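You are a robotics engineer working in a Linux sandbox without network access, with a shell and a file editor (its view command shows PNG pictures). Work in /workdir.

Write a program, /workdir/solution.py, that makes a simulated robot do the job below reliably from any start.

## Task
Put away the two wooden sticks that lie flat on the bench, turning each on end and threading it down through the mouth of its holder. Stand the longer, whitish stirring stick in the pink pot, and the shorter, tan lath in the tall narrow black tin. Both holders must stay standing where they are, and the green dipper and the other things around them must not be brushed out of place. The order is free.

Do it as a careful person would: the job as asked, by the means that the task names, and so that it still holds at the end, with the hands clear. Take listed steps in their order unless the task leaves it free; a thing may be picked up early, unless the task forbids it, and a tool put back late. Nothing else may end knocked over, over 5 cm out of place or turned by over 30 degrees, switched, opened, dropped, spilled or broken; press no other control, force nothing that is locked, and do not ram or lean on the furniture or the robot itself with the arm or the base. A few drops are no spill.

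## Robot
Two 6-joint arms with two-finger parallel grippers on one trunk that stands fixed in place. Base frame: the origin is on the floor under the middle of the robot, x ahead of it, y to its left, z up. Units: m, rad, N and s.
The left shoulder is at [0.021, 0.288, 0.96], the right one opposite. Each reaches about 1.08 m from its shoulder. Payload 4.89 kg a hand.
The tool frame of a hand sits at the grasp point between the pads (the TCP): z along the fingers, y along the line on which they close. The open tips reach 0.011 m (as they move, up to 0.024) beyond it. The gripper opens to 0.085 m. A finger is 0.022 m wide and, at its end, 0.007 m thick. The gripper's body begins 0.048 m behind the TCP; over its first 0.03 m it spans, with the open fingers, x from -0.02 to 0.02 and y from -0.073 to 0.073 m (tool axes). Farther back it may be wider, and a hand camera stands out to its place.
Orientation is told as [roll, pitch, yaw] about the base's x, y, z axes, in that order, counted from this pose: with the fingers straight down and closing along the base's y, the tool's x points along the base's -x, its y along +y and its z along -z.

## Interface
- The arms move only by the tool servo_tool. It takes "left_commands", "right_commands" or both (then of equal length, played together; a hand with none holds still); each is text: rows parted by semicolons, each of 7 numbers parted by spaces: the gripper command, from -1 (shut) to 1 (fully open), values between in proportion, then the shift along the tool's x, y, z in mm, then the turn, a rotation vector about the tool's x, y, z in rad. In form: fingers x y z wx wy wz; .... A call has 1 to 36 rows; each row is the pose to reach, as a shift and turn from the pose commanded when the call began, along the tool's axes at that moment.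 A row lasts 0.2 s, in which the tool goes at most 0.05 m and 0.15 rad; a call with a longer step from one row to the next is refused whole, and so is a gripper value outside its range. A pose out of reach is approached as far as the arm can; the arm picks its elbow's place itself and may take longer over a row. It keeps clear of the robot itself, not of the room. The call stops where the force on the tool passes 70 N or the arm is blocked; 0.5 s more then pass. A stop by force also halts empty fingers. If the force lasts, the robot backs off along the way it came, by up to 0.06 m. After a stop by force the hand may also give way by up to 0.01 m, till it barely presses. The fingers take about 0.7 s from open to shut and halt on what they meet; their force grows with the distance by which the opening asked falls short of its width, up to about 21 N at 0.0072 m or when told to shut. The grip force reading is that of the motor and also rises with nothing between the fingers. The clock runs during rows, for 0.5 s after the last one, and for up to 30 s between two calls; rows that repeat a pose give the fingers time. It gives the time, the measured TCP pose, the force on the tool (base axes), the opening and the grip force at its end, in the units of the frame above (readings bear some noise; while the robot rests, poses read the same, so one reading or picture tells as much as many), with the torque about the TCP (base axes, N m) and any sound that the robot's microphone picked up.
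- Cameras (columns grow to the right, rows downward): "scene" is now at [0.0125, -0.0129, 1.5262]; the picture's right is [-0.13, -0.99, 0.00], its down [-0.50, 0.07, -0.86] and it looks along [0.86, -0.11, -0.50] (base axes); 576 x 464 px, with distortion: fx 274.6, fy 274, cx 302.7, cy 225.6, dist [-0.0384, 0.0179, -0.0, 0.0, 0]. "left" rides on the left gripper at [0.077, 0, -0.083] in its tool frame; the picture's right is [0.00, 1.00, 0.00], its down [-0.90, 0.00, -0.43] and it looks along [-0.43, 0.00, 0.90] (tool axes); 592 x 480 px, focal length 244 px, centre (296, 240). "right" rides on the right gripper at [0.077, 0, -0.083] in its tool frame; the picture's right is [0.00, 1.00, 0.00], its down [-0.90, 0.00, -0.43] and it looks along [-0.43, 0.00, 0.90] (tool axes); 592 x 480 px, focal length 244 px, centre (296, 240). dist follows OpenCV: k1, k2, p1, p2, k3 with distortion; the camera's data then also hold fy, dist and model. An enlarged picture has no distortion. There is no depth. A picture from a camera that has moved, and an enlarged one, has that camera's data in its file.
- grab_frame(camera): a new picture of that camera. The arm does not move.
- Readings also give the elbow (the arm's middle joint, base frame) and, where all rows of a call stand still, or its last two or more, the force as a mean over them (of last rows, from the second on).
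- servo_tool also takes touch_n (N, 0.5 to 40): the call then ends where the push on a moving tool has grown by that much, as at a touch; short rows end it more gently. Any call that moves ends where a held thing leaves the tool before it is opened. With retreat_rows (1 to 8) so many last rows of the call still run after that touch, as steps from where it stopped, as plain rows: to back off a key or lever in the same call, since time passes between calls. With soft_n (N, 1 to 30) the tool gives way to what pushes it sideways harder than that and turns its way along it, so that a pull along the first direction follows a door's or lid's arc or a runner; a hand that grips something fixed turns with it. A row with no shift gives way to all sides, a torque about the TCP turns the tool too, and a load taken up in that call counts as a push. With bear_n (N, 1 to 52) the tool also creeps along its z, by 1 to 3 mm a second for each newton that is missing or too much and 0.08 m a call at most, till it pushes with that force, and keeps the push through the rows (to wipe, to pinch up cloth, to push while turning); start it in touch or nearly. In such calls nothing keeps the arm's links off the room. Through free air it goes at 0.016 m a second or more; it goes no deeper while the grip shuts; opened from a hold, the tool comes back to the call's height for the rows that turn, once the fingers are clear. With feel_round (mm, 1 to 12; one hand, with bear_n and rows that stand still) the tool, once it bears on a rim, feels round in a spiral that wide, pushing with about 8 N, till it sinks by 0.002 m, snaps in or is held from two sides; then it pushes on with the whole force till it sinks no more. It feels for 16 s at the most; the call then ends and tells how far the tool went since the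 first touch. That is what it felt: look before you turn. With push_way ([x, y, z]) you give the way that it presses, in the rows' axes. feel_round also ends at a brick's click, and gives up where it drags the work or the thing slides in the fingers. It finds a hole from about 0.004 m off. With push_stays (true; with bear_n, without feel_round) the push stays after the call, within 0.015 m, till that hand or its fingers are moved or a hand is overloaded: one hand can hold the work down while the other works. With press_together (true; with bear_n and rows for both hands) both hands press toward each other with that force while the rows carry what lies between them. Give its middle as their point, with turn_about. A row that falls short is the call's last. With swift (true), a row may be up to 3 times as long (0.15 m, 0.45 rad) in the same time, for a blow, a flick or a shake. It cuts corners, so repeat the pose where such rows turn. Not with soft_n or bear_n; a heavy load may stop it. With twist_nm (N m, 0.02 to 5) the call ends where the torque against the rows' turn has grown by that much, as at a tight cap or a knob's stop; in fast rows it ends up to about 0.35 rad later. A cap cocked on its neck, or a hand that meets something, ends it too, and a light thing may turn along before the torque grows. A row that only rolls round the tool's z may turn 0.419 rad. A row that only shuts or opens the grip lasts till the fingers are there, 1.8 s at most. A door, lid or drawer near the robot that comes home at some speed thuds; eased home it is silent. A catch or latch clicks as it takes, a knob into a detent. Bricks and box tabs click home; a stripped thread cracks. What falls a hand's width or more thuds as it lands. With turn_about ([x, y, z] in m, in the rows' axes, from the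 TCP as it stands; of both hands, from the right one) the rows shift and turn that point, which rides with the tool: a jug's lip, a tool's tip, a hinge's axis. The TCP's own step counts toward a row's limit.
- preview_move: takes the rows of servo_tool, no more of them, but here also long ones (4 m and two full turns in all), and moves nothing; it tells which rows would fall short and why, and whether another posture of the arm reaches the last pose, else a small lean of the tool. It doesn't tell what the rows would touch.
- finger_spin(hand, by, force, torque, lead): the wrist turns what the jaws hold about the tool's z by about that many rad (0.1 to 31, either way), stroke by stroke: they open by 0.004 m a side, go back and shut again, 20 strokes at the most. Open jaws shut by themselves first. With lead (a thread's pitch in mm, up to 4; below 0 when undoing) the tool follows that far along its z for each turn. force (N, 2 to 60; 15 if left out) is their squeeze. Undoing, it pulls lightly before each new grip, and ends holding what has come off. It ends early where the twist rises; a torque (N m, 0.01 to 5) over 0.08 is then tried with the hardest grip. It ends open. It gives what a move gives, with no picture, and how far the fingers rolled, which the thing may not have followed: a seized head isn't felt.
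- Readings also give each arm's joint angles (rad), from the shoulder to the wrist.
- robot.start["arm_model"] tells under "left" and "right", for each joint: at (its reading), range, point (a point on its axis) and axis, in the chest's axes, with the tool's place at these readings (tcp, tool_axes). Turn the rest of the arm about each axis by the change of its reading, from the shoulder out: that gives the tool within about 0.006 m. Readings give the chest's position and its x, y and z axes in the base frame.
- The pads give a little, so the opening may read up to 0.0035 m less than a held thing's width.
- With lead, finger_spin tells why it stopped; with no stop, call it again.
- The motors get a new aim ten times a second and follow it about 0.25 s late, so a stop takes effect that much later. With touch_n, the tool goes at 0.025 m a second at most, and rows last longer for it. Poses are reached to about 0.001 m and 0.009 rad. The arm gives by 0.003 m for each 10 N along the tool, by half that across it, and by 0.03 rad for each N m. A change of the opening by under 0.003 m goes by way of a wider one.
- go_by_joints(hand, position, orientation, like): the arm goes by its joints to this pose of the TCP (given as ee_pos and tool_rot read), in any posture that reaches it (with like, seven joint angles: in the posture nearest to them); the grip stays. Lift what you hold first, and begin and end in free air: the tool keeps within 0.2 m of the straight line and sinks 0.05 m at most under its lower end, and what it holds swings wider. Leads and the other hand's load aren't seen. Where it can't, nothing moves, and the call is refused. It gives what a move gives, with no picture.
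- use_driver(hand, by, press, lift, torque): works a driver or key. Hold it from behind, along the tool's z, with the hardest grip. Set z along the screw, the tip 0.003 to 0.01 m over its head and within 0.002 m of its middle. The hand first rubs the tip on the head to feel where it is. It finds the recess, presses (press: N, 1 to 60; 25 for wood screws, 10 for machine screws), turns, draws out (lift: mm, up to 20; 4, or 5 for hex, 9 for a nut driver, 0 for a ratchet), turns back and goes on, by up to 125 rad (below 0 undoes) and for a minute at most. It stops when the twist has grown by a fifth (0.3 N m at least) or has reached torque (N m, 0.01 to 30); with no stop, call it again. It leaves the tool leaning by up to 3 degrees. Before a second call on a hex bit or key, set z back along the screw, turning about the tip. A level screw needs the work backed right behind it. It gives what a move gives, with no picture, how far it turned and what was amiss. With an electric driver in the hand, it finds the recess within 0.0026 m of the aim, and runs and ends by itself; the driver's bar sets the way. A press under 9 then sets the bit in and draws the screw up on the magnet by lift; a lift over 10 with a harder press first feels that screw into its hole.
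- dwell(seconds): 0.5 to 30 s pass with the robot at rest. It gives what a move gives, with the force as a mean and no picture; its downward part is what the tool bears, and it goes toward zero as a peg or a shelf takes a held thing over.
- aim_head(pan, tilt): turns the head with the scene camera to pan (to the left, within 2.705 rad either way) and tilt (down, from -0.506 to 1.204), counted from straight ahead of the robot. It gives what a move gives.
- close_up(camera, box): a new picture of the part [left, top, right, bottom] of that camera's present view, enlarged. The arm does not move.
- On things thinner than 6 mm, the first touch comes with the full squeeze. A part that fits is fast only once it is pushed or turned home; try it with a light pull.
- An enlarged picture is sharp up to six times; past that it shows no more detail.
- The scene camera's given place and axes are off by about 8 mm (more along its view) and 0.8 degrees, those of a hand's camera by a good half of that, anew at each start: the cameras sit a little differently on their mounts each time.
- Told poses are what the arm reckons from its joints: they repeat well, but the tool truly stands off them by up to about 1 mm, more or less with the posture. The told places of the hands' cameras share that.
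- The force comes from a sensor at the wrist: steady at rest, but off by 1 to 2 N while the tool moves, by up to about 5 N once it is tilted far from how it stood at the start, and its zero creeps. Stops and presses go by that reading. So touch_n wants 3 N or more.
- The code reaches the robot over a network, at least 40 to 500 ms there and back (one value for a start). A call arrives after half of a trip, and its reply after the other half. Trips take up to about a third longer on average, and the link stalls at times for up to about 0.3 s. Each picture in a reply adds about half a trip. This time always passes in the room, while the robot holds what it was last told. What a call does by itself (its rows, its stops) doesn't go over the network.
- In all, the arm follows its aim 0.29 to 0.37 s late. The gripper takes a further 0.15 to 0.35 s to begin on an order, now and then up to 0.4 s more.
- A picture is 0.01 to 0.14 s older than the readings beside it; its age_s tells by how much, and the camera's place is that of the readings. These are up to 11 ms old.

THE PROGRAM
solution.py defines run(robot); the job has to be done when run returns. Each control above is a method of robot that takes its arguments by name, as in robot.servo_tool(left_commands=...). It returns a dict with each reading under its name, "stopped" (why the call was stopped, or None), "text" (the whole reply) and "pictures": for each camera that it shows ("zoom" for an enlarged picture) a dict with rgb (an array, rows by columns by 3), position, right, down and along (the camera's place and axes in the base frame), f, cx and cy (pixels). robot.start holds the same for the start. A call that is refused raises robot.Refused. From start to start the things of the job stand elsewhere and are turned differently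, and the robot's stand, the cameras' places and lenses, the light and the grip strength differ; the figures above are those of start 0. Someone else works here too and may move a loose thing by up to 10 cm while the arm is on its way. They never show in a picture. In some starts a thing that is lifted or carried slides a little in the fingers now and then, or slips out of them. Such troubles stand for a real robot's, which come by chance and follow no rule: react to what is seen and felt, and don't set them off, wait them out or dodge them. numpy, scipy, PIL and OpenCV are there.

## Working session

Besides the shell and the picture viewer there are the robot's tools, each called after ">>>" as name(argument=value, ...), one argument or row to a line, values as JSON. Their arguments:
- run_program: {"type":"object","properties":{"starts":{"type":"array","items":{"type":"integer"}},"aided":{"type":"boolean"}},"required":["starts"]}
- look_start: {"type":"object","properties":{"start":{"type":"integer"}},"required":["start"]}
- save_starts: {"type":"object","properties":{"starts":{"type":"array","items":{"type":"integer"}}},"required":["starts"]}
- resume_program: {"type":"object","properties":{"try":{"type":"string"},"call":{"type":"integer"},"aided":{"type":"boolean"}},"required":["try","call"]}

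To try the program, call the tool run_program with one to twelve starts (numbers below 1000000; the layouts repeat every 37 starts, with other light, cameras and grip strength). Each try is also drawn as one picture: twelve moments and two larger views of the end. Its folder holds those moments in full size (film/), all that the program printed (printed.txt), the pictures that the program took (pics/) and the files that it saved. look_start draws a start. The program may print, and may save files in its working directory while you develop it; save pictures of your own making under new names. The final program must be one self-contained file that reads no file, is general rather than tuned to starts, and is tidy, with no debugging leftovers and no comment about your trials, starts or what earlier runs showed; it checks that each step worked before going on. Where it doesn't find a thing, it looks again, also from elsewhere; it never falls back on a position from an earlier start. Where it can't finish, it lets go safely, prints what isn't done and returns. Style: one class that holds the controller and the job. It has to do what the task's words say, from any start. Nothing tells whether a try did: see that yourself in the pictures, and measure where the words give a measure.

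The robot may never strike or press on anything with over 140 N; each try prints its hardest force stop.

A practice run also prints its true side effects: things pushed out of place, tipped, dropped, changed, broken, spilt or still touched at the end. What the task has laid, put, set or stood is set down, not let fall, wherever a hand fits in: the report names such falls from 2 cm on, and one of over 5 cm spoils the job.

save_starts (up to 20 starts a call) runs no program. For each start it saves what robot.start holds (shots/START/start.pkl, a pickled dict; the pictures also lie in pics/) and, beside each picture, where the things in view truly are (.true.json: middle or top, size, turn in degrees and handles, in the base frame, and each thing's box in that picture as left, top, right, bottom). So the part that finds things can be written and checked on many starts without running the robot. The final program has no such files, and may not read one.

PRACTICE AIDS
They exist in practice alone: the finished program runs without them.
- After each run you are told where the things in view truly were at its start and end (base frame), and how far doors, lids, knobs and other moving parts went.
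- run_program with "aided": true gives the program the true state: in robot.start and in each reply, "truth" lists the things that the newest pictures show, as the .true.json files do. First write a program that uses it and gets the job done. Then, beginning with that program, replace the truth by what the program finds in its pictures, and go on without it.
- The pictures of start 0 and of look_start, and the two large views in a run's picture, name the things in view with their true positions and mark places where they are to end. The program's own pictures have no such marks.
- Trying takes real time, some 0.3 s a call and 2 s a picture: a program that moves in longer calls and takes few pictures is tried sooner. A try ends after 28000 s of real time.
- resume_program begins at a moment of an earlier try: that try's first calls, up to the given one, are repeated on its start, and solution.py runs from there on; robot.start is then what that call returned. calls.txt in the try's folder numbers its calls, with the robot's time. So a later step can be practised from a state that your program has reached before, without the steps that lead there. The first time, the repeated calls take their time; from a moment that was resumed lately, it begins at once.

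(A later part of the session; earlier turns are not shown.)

```bash
cd /workdir && cat src/g_job.py
```

```text
    # ------------------------------------------------------------------ the job

    def find_bench(self):
        """Find the bench, and on the way how the three cameras sit on their mounts."""
        near = []
        for hand in HANDS:
            self.raise_hand(hand)
            pads = self.pad_outline(*self.pose(hand))
            near.append(self.look(hand, pads[0][0], 0.01))
            self.calibrate(near[-1], pads, 0.0012)
        wide = [self.hide_arms(self.look(hand)) for hand in HANDS]
        pan, tilt = self.state["head pan, tilt"]
        for swing in (0, -0.4, 0.4):
            self.aim_head(pan + swing, tilt)
            view = self.hide_arms(self.look("scene"))
            bench = self.match_bench(near + wide, self.match_bench([view] + wide))
            if self.quality(near + wide, self.bench_outline, bench) > 0.5:
                break
        else:
            raise self.Setback("the bench is not seen")
        self.bench = bench
        x, y, z = self.from_bench([0.15, 0.45, BENCH_Z + 0.07]) - self.eye("scene")
        self.aim_head(np.arctan2(y, x), np.arctan2(-z, np.hypot(x, y)))
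        self.park()
        work = self.from_bench(WORK_SPACE)
        self.adjust(near + [self.look(hand, work) for hand in HANDS])
        view = self.hide_arms(self.look("scene", work))
        self.calibrate(view, self.bench_outline(self.bench[None]), 0.004)
        self.calibrated = True

    def survey(self):
        """Find the holders and the sticks. What is missed is looked for from elsewhere."""
        self.lying, standing, holders = {}, set(), set()
        for viewpoint in range(len(VIEWPOINTS)):
            self.park(viewpoint)
            views = self.overview()
            holders |= {name for name in HOLDERS if self.find_holder(views, name)}
            standing |= {name for name in STICKS
                         if STICKS[name]["holder"] in holders and self.stands(views, name)}
            self.lying.update(self.find_lying(views, [n for n in STICKS if n not in standing]))
            if holders == set(HOLDERS) and standing | set(self.lying) == set(STICKS):
                break
        self.park()
        self.standing = standing
        self.lying = {name: self.lying[name] for name in STICKS
                      if name in self.lying and name not in standing}
        if holders != set(HOLDERS):
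            raise self.Setback("a holder is not seen")

    def confirm(self, stick):
        """Make sure that a stick has not been moved since it was found."""
        views = self.overview()
        seen = self.find_lying(views, self.lying).get(stick.name)
        if seen is not None and (np.linalg.norm(seen.centre - stick.centre) > 0.012
                                 or abs(seen.axis @ stick.axis) < 0.995):
            there = self.lying_matches(views, stick.name, stick.pose[None], 1)
            if not there or there[0].value < seen.value - 0.15:
                raise self.Setback(f"the {stick.name} has been moved")

    def reach(self, plan, stick, early):
        """Bring the fingers down at a stick; they may meet something by so much too early."""
        hand = plan.hand
        self.fingers(hand, plan.opening)
        self.travel(hand, plan.q)
        self.confirm(stick)
        try:
            stopped = self.slide(hand, plan.above, plan.rotation, touch_n=TOUCH)
            stopped = stopped or self.slide(hand, plan.position, plan.rotation, 0.005, touch_n=TOUCH)
            if np.linalg.norm(self.pose(hand)[0] - plan.position) > early:
                raise self.Setback(f"the fingers met something on their way to the {stick.name}")
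            self.confirm(stick)
        except self.Setback:
            self.slide(hand, plan.above)
            raise
        return stopped

    def drag(self, hook, stick):
        """Pull a stick over the bench with the shut fingers."""
        self.tries["drag"] += 1
        pressed = self.reach(hook, stick, 0.025)
        start = self.pose(hook.hand)[0] - (0.0015 * UP if pressed else 0)
        self.slide(hook.hand, start + hook.pull, hook.rotation, 0.006, touch_n=15)
        self.slide(hook.hand, self.pose(hook.hand)[0] + 0.035 * UP)

    def holding(self):
        """Whether the fingers are as far apart as the stick is thick, one way or the other."""
        spec = STICKS[self.load.name]
        return spec["height"] - 0.005 < self.opening(self.load.hand) < spec["width"] + 0.005

    def check_grip(self):
        if not self.holding():
            raise self.Setback(f"the {self.load.name} is not in the fingers")

    def pick_up(self, grasp, stick):
        """Grasp a stick, lift it and see how it lies in the fingers."""
        hand, load = grasp.hand, grasp.load
        self.reach(grasp, stick, 0.006)
        self.fingers(hand, 0)
        self.grasp, self.load = grasp, load
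        self.tries[grasp.hold] += 1
        del self.lying[stick.name]
        self.check_grip()
        on_edge = self.opening(hand) < (stick.width + stick.height) / 2
        vars(load).update(vars(self.shape(stick.name, on_edge)))
        self.slide(hand, grasp.position + LIFT * UP, grasp.rotation, 0.008)
        self.check_grip()
        self.find_load([self.hide_arms(self.look(camera, self.load_ends(), 0.08))
                        for camera in ("scene", *HANDS)])
        depth = HOLDERS[STICKS[stick.name]["holder"]]["height"] - HOLDER_FLOOR
        if load.length - load.pose[2] < depth:
            raise self.Setback(f"the {stick.name} is gripped too far from its end")

    def inspect(self):
        """Find the holder and the stick above it anew, if need be with the free hand moved."""
        hand, holder = self.load.hand, STICKS[self.load.name]["holder"]
        idle = OTHER[hand]
        for heading in (None, 1.2, 0.6):
            self.check_grip()
            mouth = self.mouth(holder)
            if heading is not None:
                way = self.level(self.bench[2] + heading * self.mirror(idle)[1])
                self.travel(idle, self.plan_viewpoint(idle, mouth, mouth - 0.33 * way + 0.22 * UP))
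            views = [self.hide_arms(self.look(camera, [mouth - 0.1 * UP, mouth + 0.18 * UP], 0.11))
                     for camera in ("scene", idle)]
            for view, name in itertools.product(views, HOLDERS):
                if (np.linalg.norm(self.mouth(name) - view.eye)
                        < np.linalg.norm(mouth - view.eye) - 0.03):
                    self.hide_holder(view, name)
            if self.find_holder(views, holder):
                for view in views:
                    self.hide_holder(view, holder)
                if self.find_load(views + [self.hide_arms(self.look(hand))]):
                    return
        raise self.Setback(f"the {self.load.name} is not seen over the {holder}")

    def threading(self, stay):
        plan = self.plan_threading(self.load, 0.0, stay)
        if plan is None:
            raise self.Setback(f"there is no room to thread the {self.load.name}")
        return plan

    def lower(self, plan):
        """Thread the stick down from over the mouth. Returns whether it got to the floor."""
        hand, holder = self.load.hand, STICKS[self.load.name]["holder"]
        if self.slide(hand, plan.high - (HOVER + 0.02) * UP, plan.rotation, 0.005, touch_n=TOUCH):
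            return False
        self.inspect()
        plan, foot = self.threading(1.0), self.load_ends()[1]
        if (np.linalg.norm(foot[:2] - self.holders[holder]) > HOLDERS[holder]["radius"] - 0.005
                or np.abs(plan.q - self.joints(hand)).max() > 0.4):
            return False
        if not self.slide(hand, plan.low + 0.015 * UP, plan.rotation, 0.005, touch_n=TOUCH):
            self.slide(hand, plan.low - 0.012 * UP, plan.rotation, 0.002, touch_n=TOUCH)
        return self.holding() and self.pose(hand)[0][2] < plan.low[2] + 0.018

    def lift_out(self):
        """Raise the hand until the foot of its stick is clear of the holder's mouth."""
        hand, mouth = self.load.hand, self.mouth(STICKS[self.load.name]["holder"])
        rise = mouth[2] + HOVER - self.load_ends()[1][2]
        self.slide(hand, self.pose(hand)[0] + max(rise, 0) * UP, step=0.008)

    def thread(self):
        """Carry the held stick over its holder, set it down inside and let go of it."""
        load, hand = self.load, self.load.hand
        self.travel(hand, self.threading(0.0).q)
        for _ in range(6):
            self.inspect()
            plan = self.threading(0.05)
            if (np.abs(plan.q - self.joints(hand)).max() > 0.4
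                    or np.linalg.norm(plan.high - self.pose(hand)[0]) > 0.03):
                self.travel(hand, plan.q)
                continue
            self.slide(hand, plan.high, plan.rotation, 0.008)
            try:
                if self.lower(plan):
                    self.release()
                    self.standing.add(load.name)
                    return
            finally:
                if self.load is not None:
                    self.lift_out()
        raise self.Setback(f"the {load.name} does not go into its holder")

    def release(self):
        """Open the fingers and draw them back."""
        hand, self.load = self.load.hand, None
        self.fingers(hand, max(self.opening(hand) + RELEASE, self.grasp.opening))
        position, rotation = self.pose(hand)
        self.slide(hand, position - APPROACH * rotation[:, 2], touch_n=10)

    def let_go(self):
        """If a stick is still in the fingers, lay it back where it was picked up."""
        if self.load is None:
            return
        grasp, hand = self.grasp, self.load.hand
        if np.linalg.norm(self.pose(hand)[0] - grasp.position) > LIFT + 0.005 and self.holding():
            self.travel(hand, self.joints_for(hand, grasp.position + LIFT * UP, grasp.rotation))
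        if self.holding():
            self.slide(hand, grasp.position, grasp.rotation, 0.004, touch_n=TOUCH)
        if np.linalg.norm(self.pose(hand)[0] - grasp.position) < LIFT + 0.005:
            self.fingers(hand, grasp.opening)
            self.slide(hand, grasp.above, touch_n=10)
        self.load = None

    def advance(self):
        """Put away the first stick that can be reached, or pull it to where it can be grasped."""
        for stick in self.lying.values():
            holds = self.workable_holds(stick)
            plan = self.plan_step(stick, holds) or self.plan_drag(stick, holds, self.plan_step)
            if plan is not None and plan.pull is not None:
                return self.drag(plan, stick)
            if plan is not None:
                self.pick_up(plan, stick)
                return self.thread()
        raise self.Setback("no stick can be reached")

    def run(self):
        """Look and work in turn until both sticks are seen standing. The last rounds only tidy."""
        for attempts_left in range(ATTEMPTS, -3, -1):
            try:
                self.let_go()
                if not self.calibrated:
                    self.find_bench()
                self.survey()
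                if not self.lying or attempts_left <= 0:
                    break
                self.advance()
            except self.Setback as setback:
                print(f"Setback: {setback}.")
        for name, spec in STICKS.items():
            if name in self.standing:
                print(f"Done: the {name} stands in the {spec['holder']}.")
            else:
                print(f"Not done: the {name} is not seen standing in the {spec['holder']}.")


def run(robot):
    StickJob(robot).run()
```

```bash
cd /workdir && cat src/f_find.py
```

```text
    # ------------------------------------------------------------------ finding things

    def calibrate(self, view, outline, blur):
        """Find how a camera sits on its mount, from its view of a known outline."""
        spread = HAND_ERROR if view.camera in HANDS else HEAD_ERROR

        def score(errors, blur):
            return (self.agreement(self.place(view, errors), outline, blur)[0]
                    - 0.004 * ((errors / spread) ** 2).sum(1))

        grid = 1.2 * spread * self.rng.normal(size=(12000, 6))
        self.errors[view.camera] = self.search(score, grid, 0.6 * spread, blur, 3)[0][0]
        self.place(view)

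    def adjust(self, views):
        """Fit the bench's place and the hands' cameras to all these views together."""
        pads = [self.pad_outline(*view.mount) for view in views]

        def score(poses, blur):
            bench = self.bench_outline(poses[:, :3])
            errors = dict(zip(HANDS, (poses[:, 3:9], poses[:, 9:])))
            total = -0.004 * ((poses[:, 3:] / np.tile(HAND_ERROR, 2)) ** 2).sum(1)
            for view, pad in zip(views, pads):
                self.place(view, errors[view.camera])
                total += self.agreement(view, bench, blur)[0]
                total += self.agreement(view, pad, blur / 6)[0]
            return total

        pose = np.concatenate([self.bench, *(self.errors[hand] for hand in HANDS)])
        spread = np.r_[0.002, 0.002, 0.003, np.tile(np.repeat((0.0004, 0.003), 3), 2)]
        for blur, width in ((0.003, 1), (0, 0.4)):
            pose, _ = self.maximise(lambda poses: score(poses, blur), pose, width * spread, 18, 240)
        self.bench, self.errors["right"], self.errors["left"] = np.split(pose, (3, 9))
        for view in views:
            self.place(view)

    def match_bench(self, views, near=None):
        """The bench's pose: roughly from anywhere ahead, or exactly from near a rough one."""
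        if near is None:
            steps, blur, keep = (0.02, 0.02, 0.04), 0.012, 8
            grid = self.lattice((0.5, -0.5, -1.0), (1.1, 0.5, 1.0), steps)
            grid[:, :2] -= (self.turn(UP * grid[:, 2:]) @ [0.2, 0.45, 0])[:, :2]
        else:
            steps, blur, keep = np.array([0.008, 0.008, 0.016]), 0.005, 2
            grid = near + self.lattice(-steps * (7, 7, 4), steps * (7, 7, 4), steps)
        return self.search(self.matcher(views, self.bench_outline), grid, steps, blur, keep)[0][0]

    def bench_places(self, step, margin):
        """A grid over the bench's top, without what is within margin of the furniture."""
        flat = self.lattice((0, 0), (BENCH_DEPTH, 0.95), (step, step))
        points = self.from_bench(np.c_[flat, np.full(len(flat), BENCH_Z + 0.01)])
        return points[self.distances(points)["furniture"] > margin, :2]

    def find_holder(self, views, name):
        """Note where a holder stands. Returns whether it is seen."""
        grid, model = self.bench_places(0.007, 0.02), self.holder_outline(name)
        if name in self.holders:
            grid = grid[np.linalg.norm(grid - self.holders[name], axis=1) < 0.13]
        place = self.search(self.matcher(views, model), grid, (0.007, 0.007), 0.004, 3)[0][0]
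        if self.quality(views, model, place) < 0.38:
            return False
        self.holders[name] = place
        return True

    def stands(self, views, name):
        """Whether a stick is seen in its holder; less proof is asked if it was put there."""
        model, steps = self.standing_outline(name)
        grid = self.rng.uniform((-1, -1, -1, -1, 0), (1, 1, 1, 1, np.pi), (8000, 5))
        pose = self.search(self.matcher(views, model), grid, steps, 0.003, 6)[0][0]
        return self.quality(views, model, pose) > (0.5 if name in self.standing else 0.6)

    def colouring(self, views, stick, poses):
        """How far lying sticks stand out from the bench beside them: in brightness, in warmth."""
        axis = self.level(poses[:, 2:])
        middle = np.c_[poses[:, :2], np.full(len(poses), BENCH_Z + 0.8 * stick.height)][:, None]
        line = middle + axis * stick.length * np.linspace(-0.42, 0.42, 7)[:, None]
        points = np.hstack([line + side * np.cross(UP, axis) for side in (0, 0.028, -0.028)])
        bright = warm = 0
        for view in views:
            pixels = self.project(view, points)[0]
            colour = self.sample(view.colour, pixels).reshape(-1, 3, 7, 3)
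            shown = self.sample(view.edges, pixels)[..., 2].reshape(-1, 3, 7).min(1)
            level, tint = colour.mean(-1), colour[..., 0] - colour[..., 2]
            bright += (shown * np.tanh((level[:, 0] - level[:, 1:].max(1)) / 0.06)).mean(1)
            warm += (shown * np.clip((tint[:, 0] - tint[:, 1:].min(1) - 0.04) / 0.06, 0, 1)).mean(1)
        return bright, warm

    def lying_matches(self, views, name, grid, keep):
        """The best ways in which a stick may lie, from a grid of poses.

        Those with a value over zero can be believed.
        """
        broad, narrow, found = self.shape(name), self.shape(name, on_edge=True), []
        steps = np.array([0.01, 0.01, 0.07])
        grid = grid[np.argsort(-self.colouring(views, broad, grid)[0])[:1500]]
        scores = [self.matcher(views, self.lying_outline(shape), TOLL) for shape in (broad, narrow)]
        for pose, value in self.search(scores[0], grid, steps, 0.005, keep):
            edge_pose, edge_value = self.polish(scores[1], pose, steps / 2, 0.0025)
            on_edge = edge_value > value + 0.1 * len(views)
            stick = self.shape(name, on_edge)
            if on_edge:
                pose, value = edge_pose, edge_value
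            bright, warm = self.colouring(views, stick, pose[None])
            shown = self.shown(views, self.lying_outline(stick), pose)
            stick.value = (value + 0.4 * bright[0] + 0.25 * STICKS[name]["warmth"] * warm[0]
                           - 0.32 * max(shown, 0.6))
            stick.pose, stick.axis = pose, self.level(pose[2])
            stick.centre = np.array([*pose[:2], BENCH_Z + stick.height / 2])
            found.append(stick)
        return found

    def lying_poses(self):
        """A grid of the poses in which a stick can lie on the bench."""
        places, headings = self.bench_places(0.01, 0), np.arange(0, np.pi, 0.07)
        grid = np.c_[np.repeat(places, len(headings), axis=0), np.tile(headings, len(places))]
        ends = self.level(grid[:, 2]) * 0.09 * np.array([-1, 1])[:, None, None]
        ends += np.c_[grid[:, :2], np.full(len(grid), BENCH_Z + 0.01)]
        return grid[self.distances(ends)["furniture"].min(0) > -0.005]

    def find_lying(self, views, names):
        """Those of these sticks that are seen on the bench, each matched to a different thing."""
        def coincide(a, b):
            apart = a.centre - b.centre
            return (np.linalg.norm(np.cross(apart, a.axis)) < 0.012 and np.linalg.norm(apart) < 0.18
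                    and abs(a.axis @ b.axis) > 0.98)

        def worth(sticks):
            twice = any(coincide(*pair) for pair in itertools.combinations(sticks, 2))
            return -1 if twice else sum(stick.value for stick in sticks)

        self.hide_fixtures(views)
        options = [self.lying_matches(views, name, self.lying_poses(), 6) + [None] for name in names]
        choices = ([stick for stick in choice if stick] for choice in itertools.product(*options))
        return {stick.name: stick for stick in max(choices, key=worth)}

    def signs_of_move(self, views, stick):
        """By how much a stick matches better somewhere near by than where it was found."""
        self.hide_fixtures(views)
        for view, other in itertools.product(views, self.lying.values()):
            if other is not stick:
                ends = other.centre + np.outer((-0.5, 0.5), other.axis) * other.length
                self.hide(view, ends, other.width * 0.7)
        grid = self.lying_poses()
        grid = grid[np.linalg.norm(grid[:, :2] - stick.pose[:2], axis=1) < 0.12]
        matches = (self.lying_matches(views, stick.name, stick.pose[None], 1)
                   + self.lying_matches(views, stick.name, grid, 4))
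        self.dbg=matches
        here, there = [matches[0].value], [-1]
        for match in matches:
            moved = (np.linalg.norm(match.centre - stick.centre) > 0.012
                     or abs(match.axis @ stick.axis) < 0.995)
            (there if moved else here).append(match.value)
        return max(there) - max(here)

    def find_load(self, views):
        """Note how the held stick lies in the fingers. Returns whether it is seen well."""
        load = self.load
        model, spread = self.held_outline(load), np.array([0.006, 0.0007, 0.02, 0.3, 0.006])
        match = self.matcher(views, model, TOLL)

        def score(poses, blur):
            return match(poses, blur) - 0.01 * (((poses - load.pose) / spread) ** 2).sum(1)

        steps = (0.003, 0.001, 0.008, 0.025, 0.006)
        offsets = self.lattice((-0.006, 0, -0.024, -0.25, 0), (0.012, 0, 0.104, 0.7, 0), steps)
        pose, value = self.search(score, load.pose + offsets, steps, 0.003, 4)[0]
        if value <= 0:
            return False
        load.pose = pose
        return self.shown([view for view in views if view.camera != load.hand], model, pose) > 0.35
```

```bash
cd /workdir && cat src/a_head.py src/b_geom.py
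```

```text
"""Stand the stirring stick in the pink pot and the lath in the black tin.

The cameras find the bench, the sticks and the holders by matching edge models. A stick is
pinched near one end, turned upright, measured in the fingers and lowered into its holder
until it touches the floor; one that lies too near the furniture is first pulled clear.
Every move is checked against a ball model of the arms and a map of the furniture, which is
laid out from the bench's front right corner. Lengths are in metres and angles in radians.
"""
import itertools
from collections import Counter
from types import SimpleNamespace

import cv2
import numpy as np
from scipy.spatial.transform import Rotation

UP = np.array([0.0, 0.0, 1.0])
DIRECTIONS = np.array([way for way in itertools.product((-1, 0, 1), repeat=3) if any(way)])
HANDS = ("right", "left")
OTHER = {"right": "left", "left": "right"}

# The job. "grips" are the allowed distances from a stick's upper end to the fingers. A stick
# looks like a box that is "inset" all round and then padded out by "rounding"; "warmth" tells
# whether a tan tint speaks for it or against it.
STICKS = {
    "lath": dict(length=0.200, width=0.020, height=0.016, inset=0.0025, rounding=0.0022,
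                 warmth=1, holder="tin", grips=(0.017,)),
    "stirring stick": dict(length=0.250, width=0.026, height=0.017, inset=0.0067, rounding=0.006,
                           warmth=-1, holder="pot", grips=(0.07, 0.05, 0.03)),
}
HOLDERS = {     # a profile lists heights over the bench and the radii there
    "pot": dict(radius=0.055, height=0.152,
                profile=((0.002, 0.04), (0.03, 0.053), (0.075, 0.0545), (0.153, 0.0515))),
    "tin": dict(radius=0.026, height=0.171, profile=((0.002, 0.0255), (0.172, 0.025))),
}
HOLDER_FLOOR = 0.004

# The furniture in the bench frame: x to the back, y to the left, z up from the floor.
BENCH_Z, BENCH_DEPTH, BENCH_THICKNESS, WALL_Y = 0.85, 0.53, 0.025, -0.0115
TRAY = (0.195, 0.527, 0.248, 0.838, 0.974)          # upturned: x from, x to, y from, y to, top
LID = (0.3225, 0.4585, 0.169, 0.974, 0.998)         # x, y, radius, z from, z to
KEEP_OUT_BOXES = (TRAY,
                  (0.31, 0.41, 0.21, 0.25, 0.95),   # the tray's handle
                  (0.21, 0.60, 0.28, 1.00, 1.08),   # the dipper and the rest on the tray
                  (0.22, 0.60, 0.79, 2.00, 1.25))   # the back of the bench farther left
KEEP_OUT_DISCS = (LID, (0.106, 1.075, 0.215, 0.850, 1.095))     # the second is the basin
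WORK_SPACE = list(itertools.product((0.0, 0.5), (0.0, 0.85), (BENCH_Z, BENCH_Z + 0.2)))

# What each hand's camera looks at, and from where (bench frame). The first is where the hands
# wait; the others are for looking again.
VIEWPOINTS = (
    {"right": ((0.15, 0.30, 0.85), (-0.10, 0.30, 1.33)),
     "left": ((0.10, 0.60, 0.92), (-0.10, 0.95, 1.33))},
    {"right": ((0.25, 0.15, 0.85), (0.05, 0.25, 1.28)),
     "left": ((0.12, 0.65, 0.85), (0.00, 0.75, 1.38))},
    {"right": ((0.10, 0.50, 0.90), (0.00, 0.30, 1.25)),
     "left": ((0.10, 0.45, 0.90), (-0.25, 0.70, 1.25))},
)

# The arm and the gripper.
UPPER_ARM, FOREARM, WRIST_SIDE, WRIST_AHEAD, TOOL_LENGTH = 0.425, 0.392, 0.134, 0.100, 0.242
FULL_OPENING, PAD_HALF_WIDTH, PAD_THICKNESS = 0.0852, 0.011, 0.0075
PAD_EDGES = (((0.011, 0.0442, -0.024), (0.011, 0.0442, 0.007), 10),
             ((0.011, 0.0493, -0.024), (0.011, 0.0493, 0.007), 10),
             ((0.008, 0.0426, 0.0107), (-0.008, 0.0426, 0.0107), 8),
             ((-0.0106, 0.0426, -0.023), (-0.0106, 0.0426, 0.007), 10),
             ((0.011, 0.0455, -0.0265), (0.011, 0.048, -0.0265), 4))
CAMERA_PLACE = np.array([0.077, 0.0, -0.083])
ROW_SHIFT, ROW_TURN, MAX_ROWS = 0.035, 0.11, 36

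# Seeing. A camera's error is a shift and a turn on its mount; these are their spreads.
HEAD_ERROR, HAND_ERROR = np.repeat((0.006, 0.009), 3), np.repeat((0.004, 0.005), 3)
FAINT_EDGE = 0.02       # gradient of log brightness per pixel at which an edge counts half
TOLL = 0.4              # an outline that is in sight and agrees less than this counts against

# Handling.
CLEARANCE = 0.004       # least gap between the ball model and anything around it
APPROACH = 0.07         # a grasp begins this far back along the fingers
LIFT = 0.04             # a grasped stick is first lifted straight up by this much
HOVER = 0.03            # height of a stick's foot over the mouth before it is threaded
RELEASE = 0.03          # the fingers open by this much to let go
TOUCH = 4               # newtons at which a move toward something ends
ATTEMPTS = 30


class StickJob:
    """The controller and the job."""

    class Setback(Exception):
        """A step did not work as planned; the job lets go, looks again and starts anew."""

    def __init__(self, robot):
        self.robot = robot
        self.state = robot.start
        self.rng = np.random.default_rng(0)
        model = robot.start["arm_model"]
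        chest = np.array(robot.start["chest position"])
        self.shoulder = {hand: chest + model[hand]["point"][0] for hand in HANDS}
        limits = np.delete(np.array(model["right"]["range"]), 2, axis=0)
        self.q_min = np.maximum(limits[:, 0] + 0.06, [-3, -1.2, 0.3, -0.2, 0.35, -4])
        self.q_max = np.minimum(limits[:, 1] - 0.06, [3, 1.6, 2.7, 4.45, 2.8, 4])
        self.grip = dict.fromkeys(HANDS, 1.0)
        self.lenses = {camera: self.pinhole(camera, picture)
                       for camera, picture in robot.start["pictures"].items()}
        self.errors = {camera: np.zeros(6) for camera in self.lenses}
        self.calibrated = False
        self.bench = None       # the corner's x and y, and the bench's turn
        self.parks = {}         # hand and viewpoint -> joint angles
        self.holders = {}       # name -> x, y
        self.lying = {}         # name -> a stick on the bench
        self.standing = set()   # names of the sticks that are in their holders
        self.tries = Counter()  # how often each hold, and dragging, has been tried
        self.grasp = None       # the grasp with which the load was picked up
        self.load = None        # the stick in a hand, in that hand's tool frame

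    # ------------------------------------------------------------------ small helpers

    @staticmethod
    def unit(v):
        return v / np.linalg.norm(v, axis=-1, keepdims=True)

    @staticmethod
    def level(angle):
        """The horizontal unit vector with this heading."""
        return np.stack([np.cos(angle), np.sin(angle), np.zeros_like(angle)], axis=-1)

    @staticmethod
    def turn(vector):
        return Rotation.from_rotvec(vector).as_matrix()

    def axes(self, x, z):
        """The rotation with this z axis whose x axis is as near as can be to x."""
        z = self.unit(z)
        y = self.unit(np.cross(z, x))
        return np.stack([np.cross(y, z), y, np.broadcast_to(z, y.shape)], axis=-1)

    def from_bench(self, points):
        return np.asarray(points) @ self.turn(UP * self.bench[2]).T + [*self.bench[:2], 0]

    def to_bench(self, points):
        return (np.asarray(points) - [*self.bench[:2], 0]) @ self.turn(UP * self.bench[2])

    def maximise(self, score, start, spread, rounds=8, count=150):
        """Cross-entropy search: the best parameters near start, and their score."""
        mean = np.array(start, float)
        best, cov = mean, np.diag(np.square(spread) + 1e-16)
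        for _ in range(rounds):
            tries = self.rng.multivariate_normal(mean, cov, count, method="cholesky")
            tries[0] = best
            values = score(tries)
            order = np.argsort(-values)
            elite, best = tries[order[:count // 8]], tries[order[0]]
            cov = 0.25 * cov + 0.75 * (elite - mean).T @ (elite - mean) / len(elite)
            mean = elite.mean(axis=0)
        return best, values[order[0]]

    # ------------------------------------------------------------------ kinematics

    @staticmethod
    def mirror(hand):
        """The left arm is the mirror image of the right one."""
        return np.array([1.0, 1.0 if hand == "right" else -1.0, 1.0])

    def joints_for(self, hand, position, rotation):
        """Joint angles for tool poses, elbow up; NaN where a pose is out of range."""
        flip = self.mirror(hand)
        x, z = rotation[..., 0] * flip, rotation[..., 2] * flip
        wrist = (position - self.shoulder[hand]) * flip - TOOL_LENGTH * z
        with np.errstate(invalid="ignore"):
            pan = (np.arctan2(wrist[..., 1], wrist[..., 0])
                   - np.arcsin(WRIST_SIDE / np.hypot(wrist[..., 0], wrist[..., 1])))
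            out, side = self.level(pan), self.level(pan + np.pi / 2)
            ahead = self.unit(np.cross(z, side))
            wrist = wrist - WRIST_AHEAD * ahead
            a, b = (wrist * out).sum(-1), wrist[..., 2]
            elbow = np.arccos((a * a + b * b - UPPER_ARM ** 2 - FOREARM ** 2)
                              / (2 * UPPER_ARM * FOREARM))
            lift = np.arctan2(a, b) - np.arctan2(FOREARM * np.sin(elbow),
                                                 UPPER_ARM + FOREARM * np.cos(elbow))
            pitch = lift + elbow + np.arctan2(ahead[..., 2], (ahead * out).sum(-1))
            swing = np.arccos((z * side).sum(-1))
            roll = np.arctan2((x * np.cross(ahead, z)).sum(-1), -(x * ahead).sum(-1))
        q = np.stack([pan, lift, elbow, (pitch + 1.3) % (2 * np.pi) - 1.3, swing, roll], axis=-1)
        in_range = ((q >= self.q_min) & (q <= self.q_max)).all(-1, keepdims=True)
        return np.where(in_range, q, np.nan)

    def links(self, hand, q):
        """The arm's joints and the tool's pose for these joint angles."""
        pan, lift, elbow, pitch, swing, roll = np.moveaxis(q[..., None], -2, 0)
        out, side = self.level(pan[..., 0]), self.level(pan[..., 0] + np.pi / 2)
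        bend = lift + elbow
        at_elbow = UPPER_ARM * (out * np.sin(lift) + UP * np.cos(lift))
        at_wrist = at_elbow + FOREARM * (out * np.sin(bend) + UP * np.cos(bend))
        ahead = out * np.cos(bend - pitch) - UP * np.sin(bend - pitch)
        z = side * np.cos(swing) - np.cross(ahead, side) * np.sin(swing)
        x = np.cross(ahead, z) * np.sin(roll) - ahead * np.cos(roll)
        tcp = at_wrist + WRIST_SIDE * side + WRIST_AHEAD * ahead + TOOL_LENGTH * z
        flip, base = self.mirror(hand), self.shoulder[hand]
        return SimpleNamespace(elbow=base + at_elbow * flip, wrist=base + at_wrist * flip,
                               side=side * flip, ahead=ahead * flip, position=base + tcp * flip,
                               rotation=self.axes(x * flip, z * flip))

    def joints(self, hand):
        return np.delete(np.array(self.state[hand + "_joint angles"]), 2)

    def pose(self, hand):
        rotation = Rotation.from_euler("xyz", self.state[hand + "_tool_rot"]).as_matrix()
        return np.array(self.state[hand + "_ee_pos"]), rotation * [-1, 1, -1]

    def opening(self, hand):
        return self.state[hand + "_gripper_width"]

    def eye(self, camera):
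        """Where a camera is now."""
        position, rotation = self.mount(camera)
        return position + rotation @ self.lenses[camera].told[0]

    def load_of(self, hand):
        return self.load if self.load is not None and self.load.hand == hand else None

    @staticmethod
    def held_line(poses):
        """The upper end and the axis of a held stick in the tool frame.

        Its pose is the tool's z and y at which it passes the pads, how far from its upper end
        they grip it, and its pitch and yaw against the tool's x.
        """
        z, y, grip, pitch, yaw = np.moveaxis(poses, -1, 0)
        axis = np.stack([np.cos(pitch), yaw, np.sin(pitch)], axis=-1)
        return np.stack([0 * y, y, z], axis=-1) - grip[..., None] * axis, axis

    def along_load(self, load, distances):
        """Points of a held stick at these distances from its upper end, in the tool frame."""
        top, axis = self.held_line(load.pose)
        return top + np.multiply.outer(distances, axis)

    def load_ends(self):
        """The upper end and the foot of the held stick."""
        position, rotation = self.pose(self.load.hand)
        return position + self.along_load(self.load, (0, self.load.length)) @ rotation.T

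    def mouth(self, holder):
        return np.array([*self.holders[holder], BENCH_Z + HOLDERS[holder]["height"]])

    # ------------------------------------------------------------------ clearance

    @staticmethod
    def finger_angle(opening):
        return np.arccos((opening / 2 - 0.0057) / 0.0575)

    def tip(self, opening):
        """How far the finger tips reach beyond the TCP."""
        return 0.0575 * np.sin(self.finger_angle(opening)) - 0.0336

    def hand_balls(self, opening):
        """Balls (x, y, z, radius) in the tool frame: those of the fingers, and the others."""
        tip, pad = self.tip(opening), opening / 2 + PAD_THICKNESS / 2
        lever = self.finger_angle(opening) - 1.0
        pivot = np.array([opening / 2 + 0.0255, tip - 0.0505])
        knuckle = np.array([0.0306 + 0.0318 * np.cos(lever), -0.0876 + 0.0318 * np.sin(lever)])
        fingers, body = [], []
        for side in (-1, 1):
            fingers += [(x, side * pad, tip - back, 0.004)
                        for x in (-0.007, 0.007) for back in (0.004, 0.018, 0.033)]
            fingers.append((0, side * (pad + 0.002), tip - 0.014, 0.007))
            for x in (-0.01, 0.01):
                body.append((x, side * (pad + 0.004), tip - 0.044, 0.01))
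                body += [(0.7 * x, side * y, z, 0.008) for y, z in np.linspace(pivot, knuckle, 3)]
            body.append((0, side * 0.018, -0.086, 0.028))
        body += [(0, 0, -0.115, 0.04), (-0.038, 0, -0.09, 0.019), (-0.038, 0, -0.115, 0.019),
                 (0.05, 0, -0.11, 0.014), (0.081, 0, -0.096, 0.021)]
        return np.array(fingers), np.array(body)

    def arm_balls(self, hand, links):
        """Centres and radii of the balls that wrap the arm from shoulder to flange."""
        side, base, z = links.side, self.shoulder[hand], links.rotation[..., 2]
        middle = links.position - TOOL_LENGTH * z
        balls = [(base + (links.elbow - base) * f + 0.138 * side, 0.07)
                 for f in np.linspace(0, 1, 6)]
        balls += [(links.elbow + s * side, 0.065) for s in (0.025, 0.08)]
        balls += [(links.elbow + (links.wrist - links.elbow) * f + 0.007 * side, 0.047)
                  for f in np.arange(1, 8) / 8]
        balls += [(links.wrist + s * side, 0.046) for s in (-0.013, 0.035, 0.085, 0.134)]
        balls += [(middle - 0.05 * links.ahead, 0.046)]
        balls += [(middle + s * z, 0.046) for s in (-0.02, 0.03, 0.08)]
        return np.stack([c for c, _ in balls], axis=-2), np.array([r for _, r in balls])

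    def balls(self, hand, q, opening, load=None):
        """All balls of an arm: centres, radii and which belong to the fingers or the load."""
        links = self.links(hand, q)
        centres, radii = self.arm_balls(hand, links)
        working, body = self.hand_balls(opening)
        if load is not None:
            line = self.along_load(load, np.linspace(0.008, load.length - 0.008, 12))
            working = np.vstack([working, np.c_[line, np.full(12, 0.014)]])
        tool = np.vstack([body, working])
        placed = links.position[..., None, :] + tool[:, :3] @ np.swapaxes(links.rotation, -1, -2)
        radii = np.r_[radii, tool[:, 3]]
        is_working = np.arange(len(radii)) >= len(radii) - len(working)
        return np.concatenate([centres, placed], axis=-2), radii, is_working

    def present_balls(self, hand, load=None):
        return self.balls(hand, self.joints(hand), self.opening(hand), load)

    @staticmethod
    def outside(*excess):
        """The distance to a shape, from how far a point lies beyond it in each direction."""
        worst = np.maximum.reduce(excess)
        return np.where(worst > 0, np.sqrt(sum(np.maximum(e, 0) ** 2 for e in excess)), worst)

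    def distances(self, points):
        """The distance from points to each thing in the room, by name."""
        x, y, z = np.moveaxis(self.to_bench(points), -1, 0).astype(np.float32)
        furniture = [y - WALL_Y, BENCH_DEPTH - x]
        furniture += [self.outside(np.maximum(x0 - x, x - x1), np.maximum(y0 - y, y - y1), z - top)
                      for x0, x1, y0, y1, top in KEEP_OUT_BOXES]
        furniture += [self.outside(np.hypot(x - cx, y - cy) - r, np.maximum(z0 - z, z - z1))
                      for cx, cy, r, z0, z1 in KEEP_OUT_DISCS]
        found = {"bench": z - BENCH_Z, "furniture": np.minimum.reduce(furniture)}
        for name, place in self.holders.items():
            cx, cy, _ = self.to_bench([*place, 0])
            radius, height = HOLDERS[name]["radius"], HOLDERS[name]["height"]
            for stick in self.standing:
                if STICKS[stick]["holder"] == name:
                    taller = (HOLDER_FLOOR + STICKS[stick]["length"]) / height
                    radius, height = radius * taller, height * taller
            found[name] = self.outside(np.hypot(x - cx, y - cy) - radius, z - BENCH_Z - height)
        for name, stick in self.lying.items():
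            offset = points - stick.centre
            found[name] = self.outside(np.abs(offset @ stick.axis) - stick.length / 2,
                                       np.abs(offset @ np.cross(UP, stick.axis)) - stick.width / 2,
                                       offset[..., 2] - stick.height / 2)
        return found

    def clearance(self, hand, q, opening, load=None, touching=()):
        """The least gap of the arm in each posture; -1 where the posture is NaN.

        The fingers and the load are allowed to meet the things named in touching.
        """
        gaps = np.full(q.shape[:-1], -1.0)
        valid = np.isfinite(q).all(-1)
        if valid.any():
            centres, radii, is_working = self.balls(hand, q[valid], opening, load)
            nearest = np.minimum.reduce([np.where(is_working, 1, d) if name in touching else d
                                         for name, d in self.distances(centres).items()])
            others, sizes, _ = self.present_balls(OTHER[hand], self.load_of(OTHER[hand]))
            others, sizes = others[sizes > 0.012], sizes[sizes > 0.012]
            large = centres[:, radii > 0.012]
            squares = (large ** 2).sum(-1)[..., None] + (others ** 2).sum(-1) - 2 * large @ others.T
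            apart = (np.sqrt(np.abs(squares)) - sizes).min(-1) - radii[radii > 0.012] - 0.05
            gaps[valid] = np.minimum((nearest - radii).min(-1), apart.min(-1))
        return gaps

    def line_clearance(self, hand, start, end, rotation, opening, load=None, touching=(), count=6):
        """The least gap along straight moves of the tool."""
        steps = np.linspace(start, end, count)
        q = self.joints_for(hand, steps, np.broadcast_to(rotation, steps.shape + (3,)))
        return self.clearance(hand, q, opening, load, touching).min(axis=0)
```

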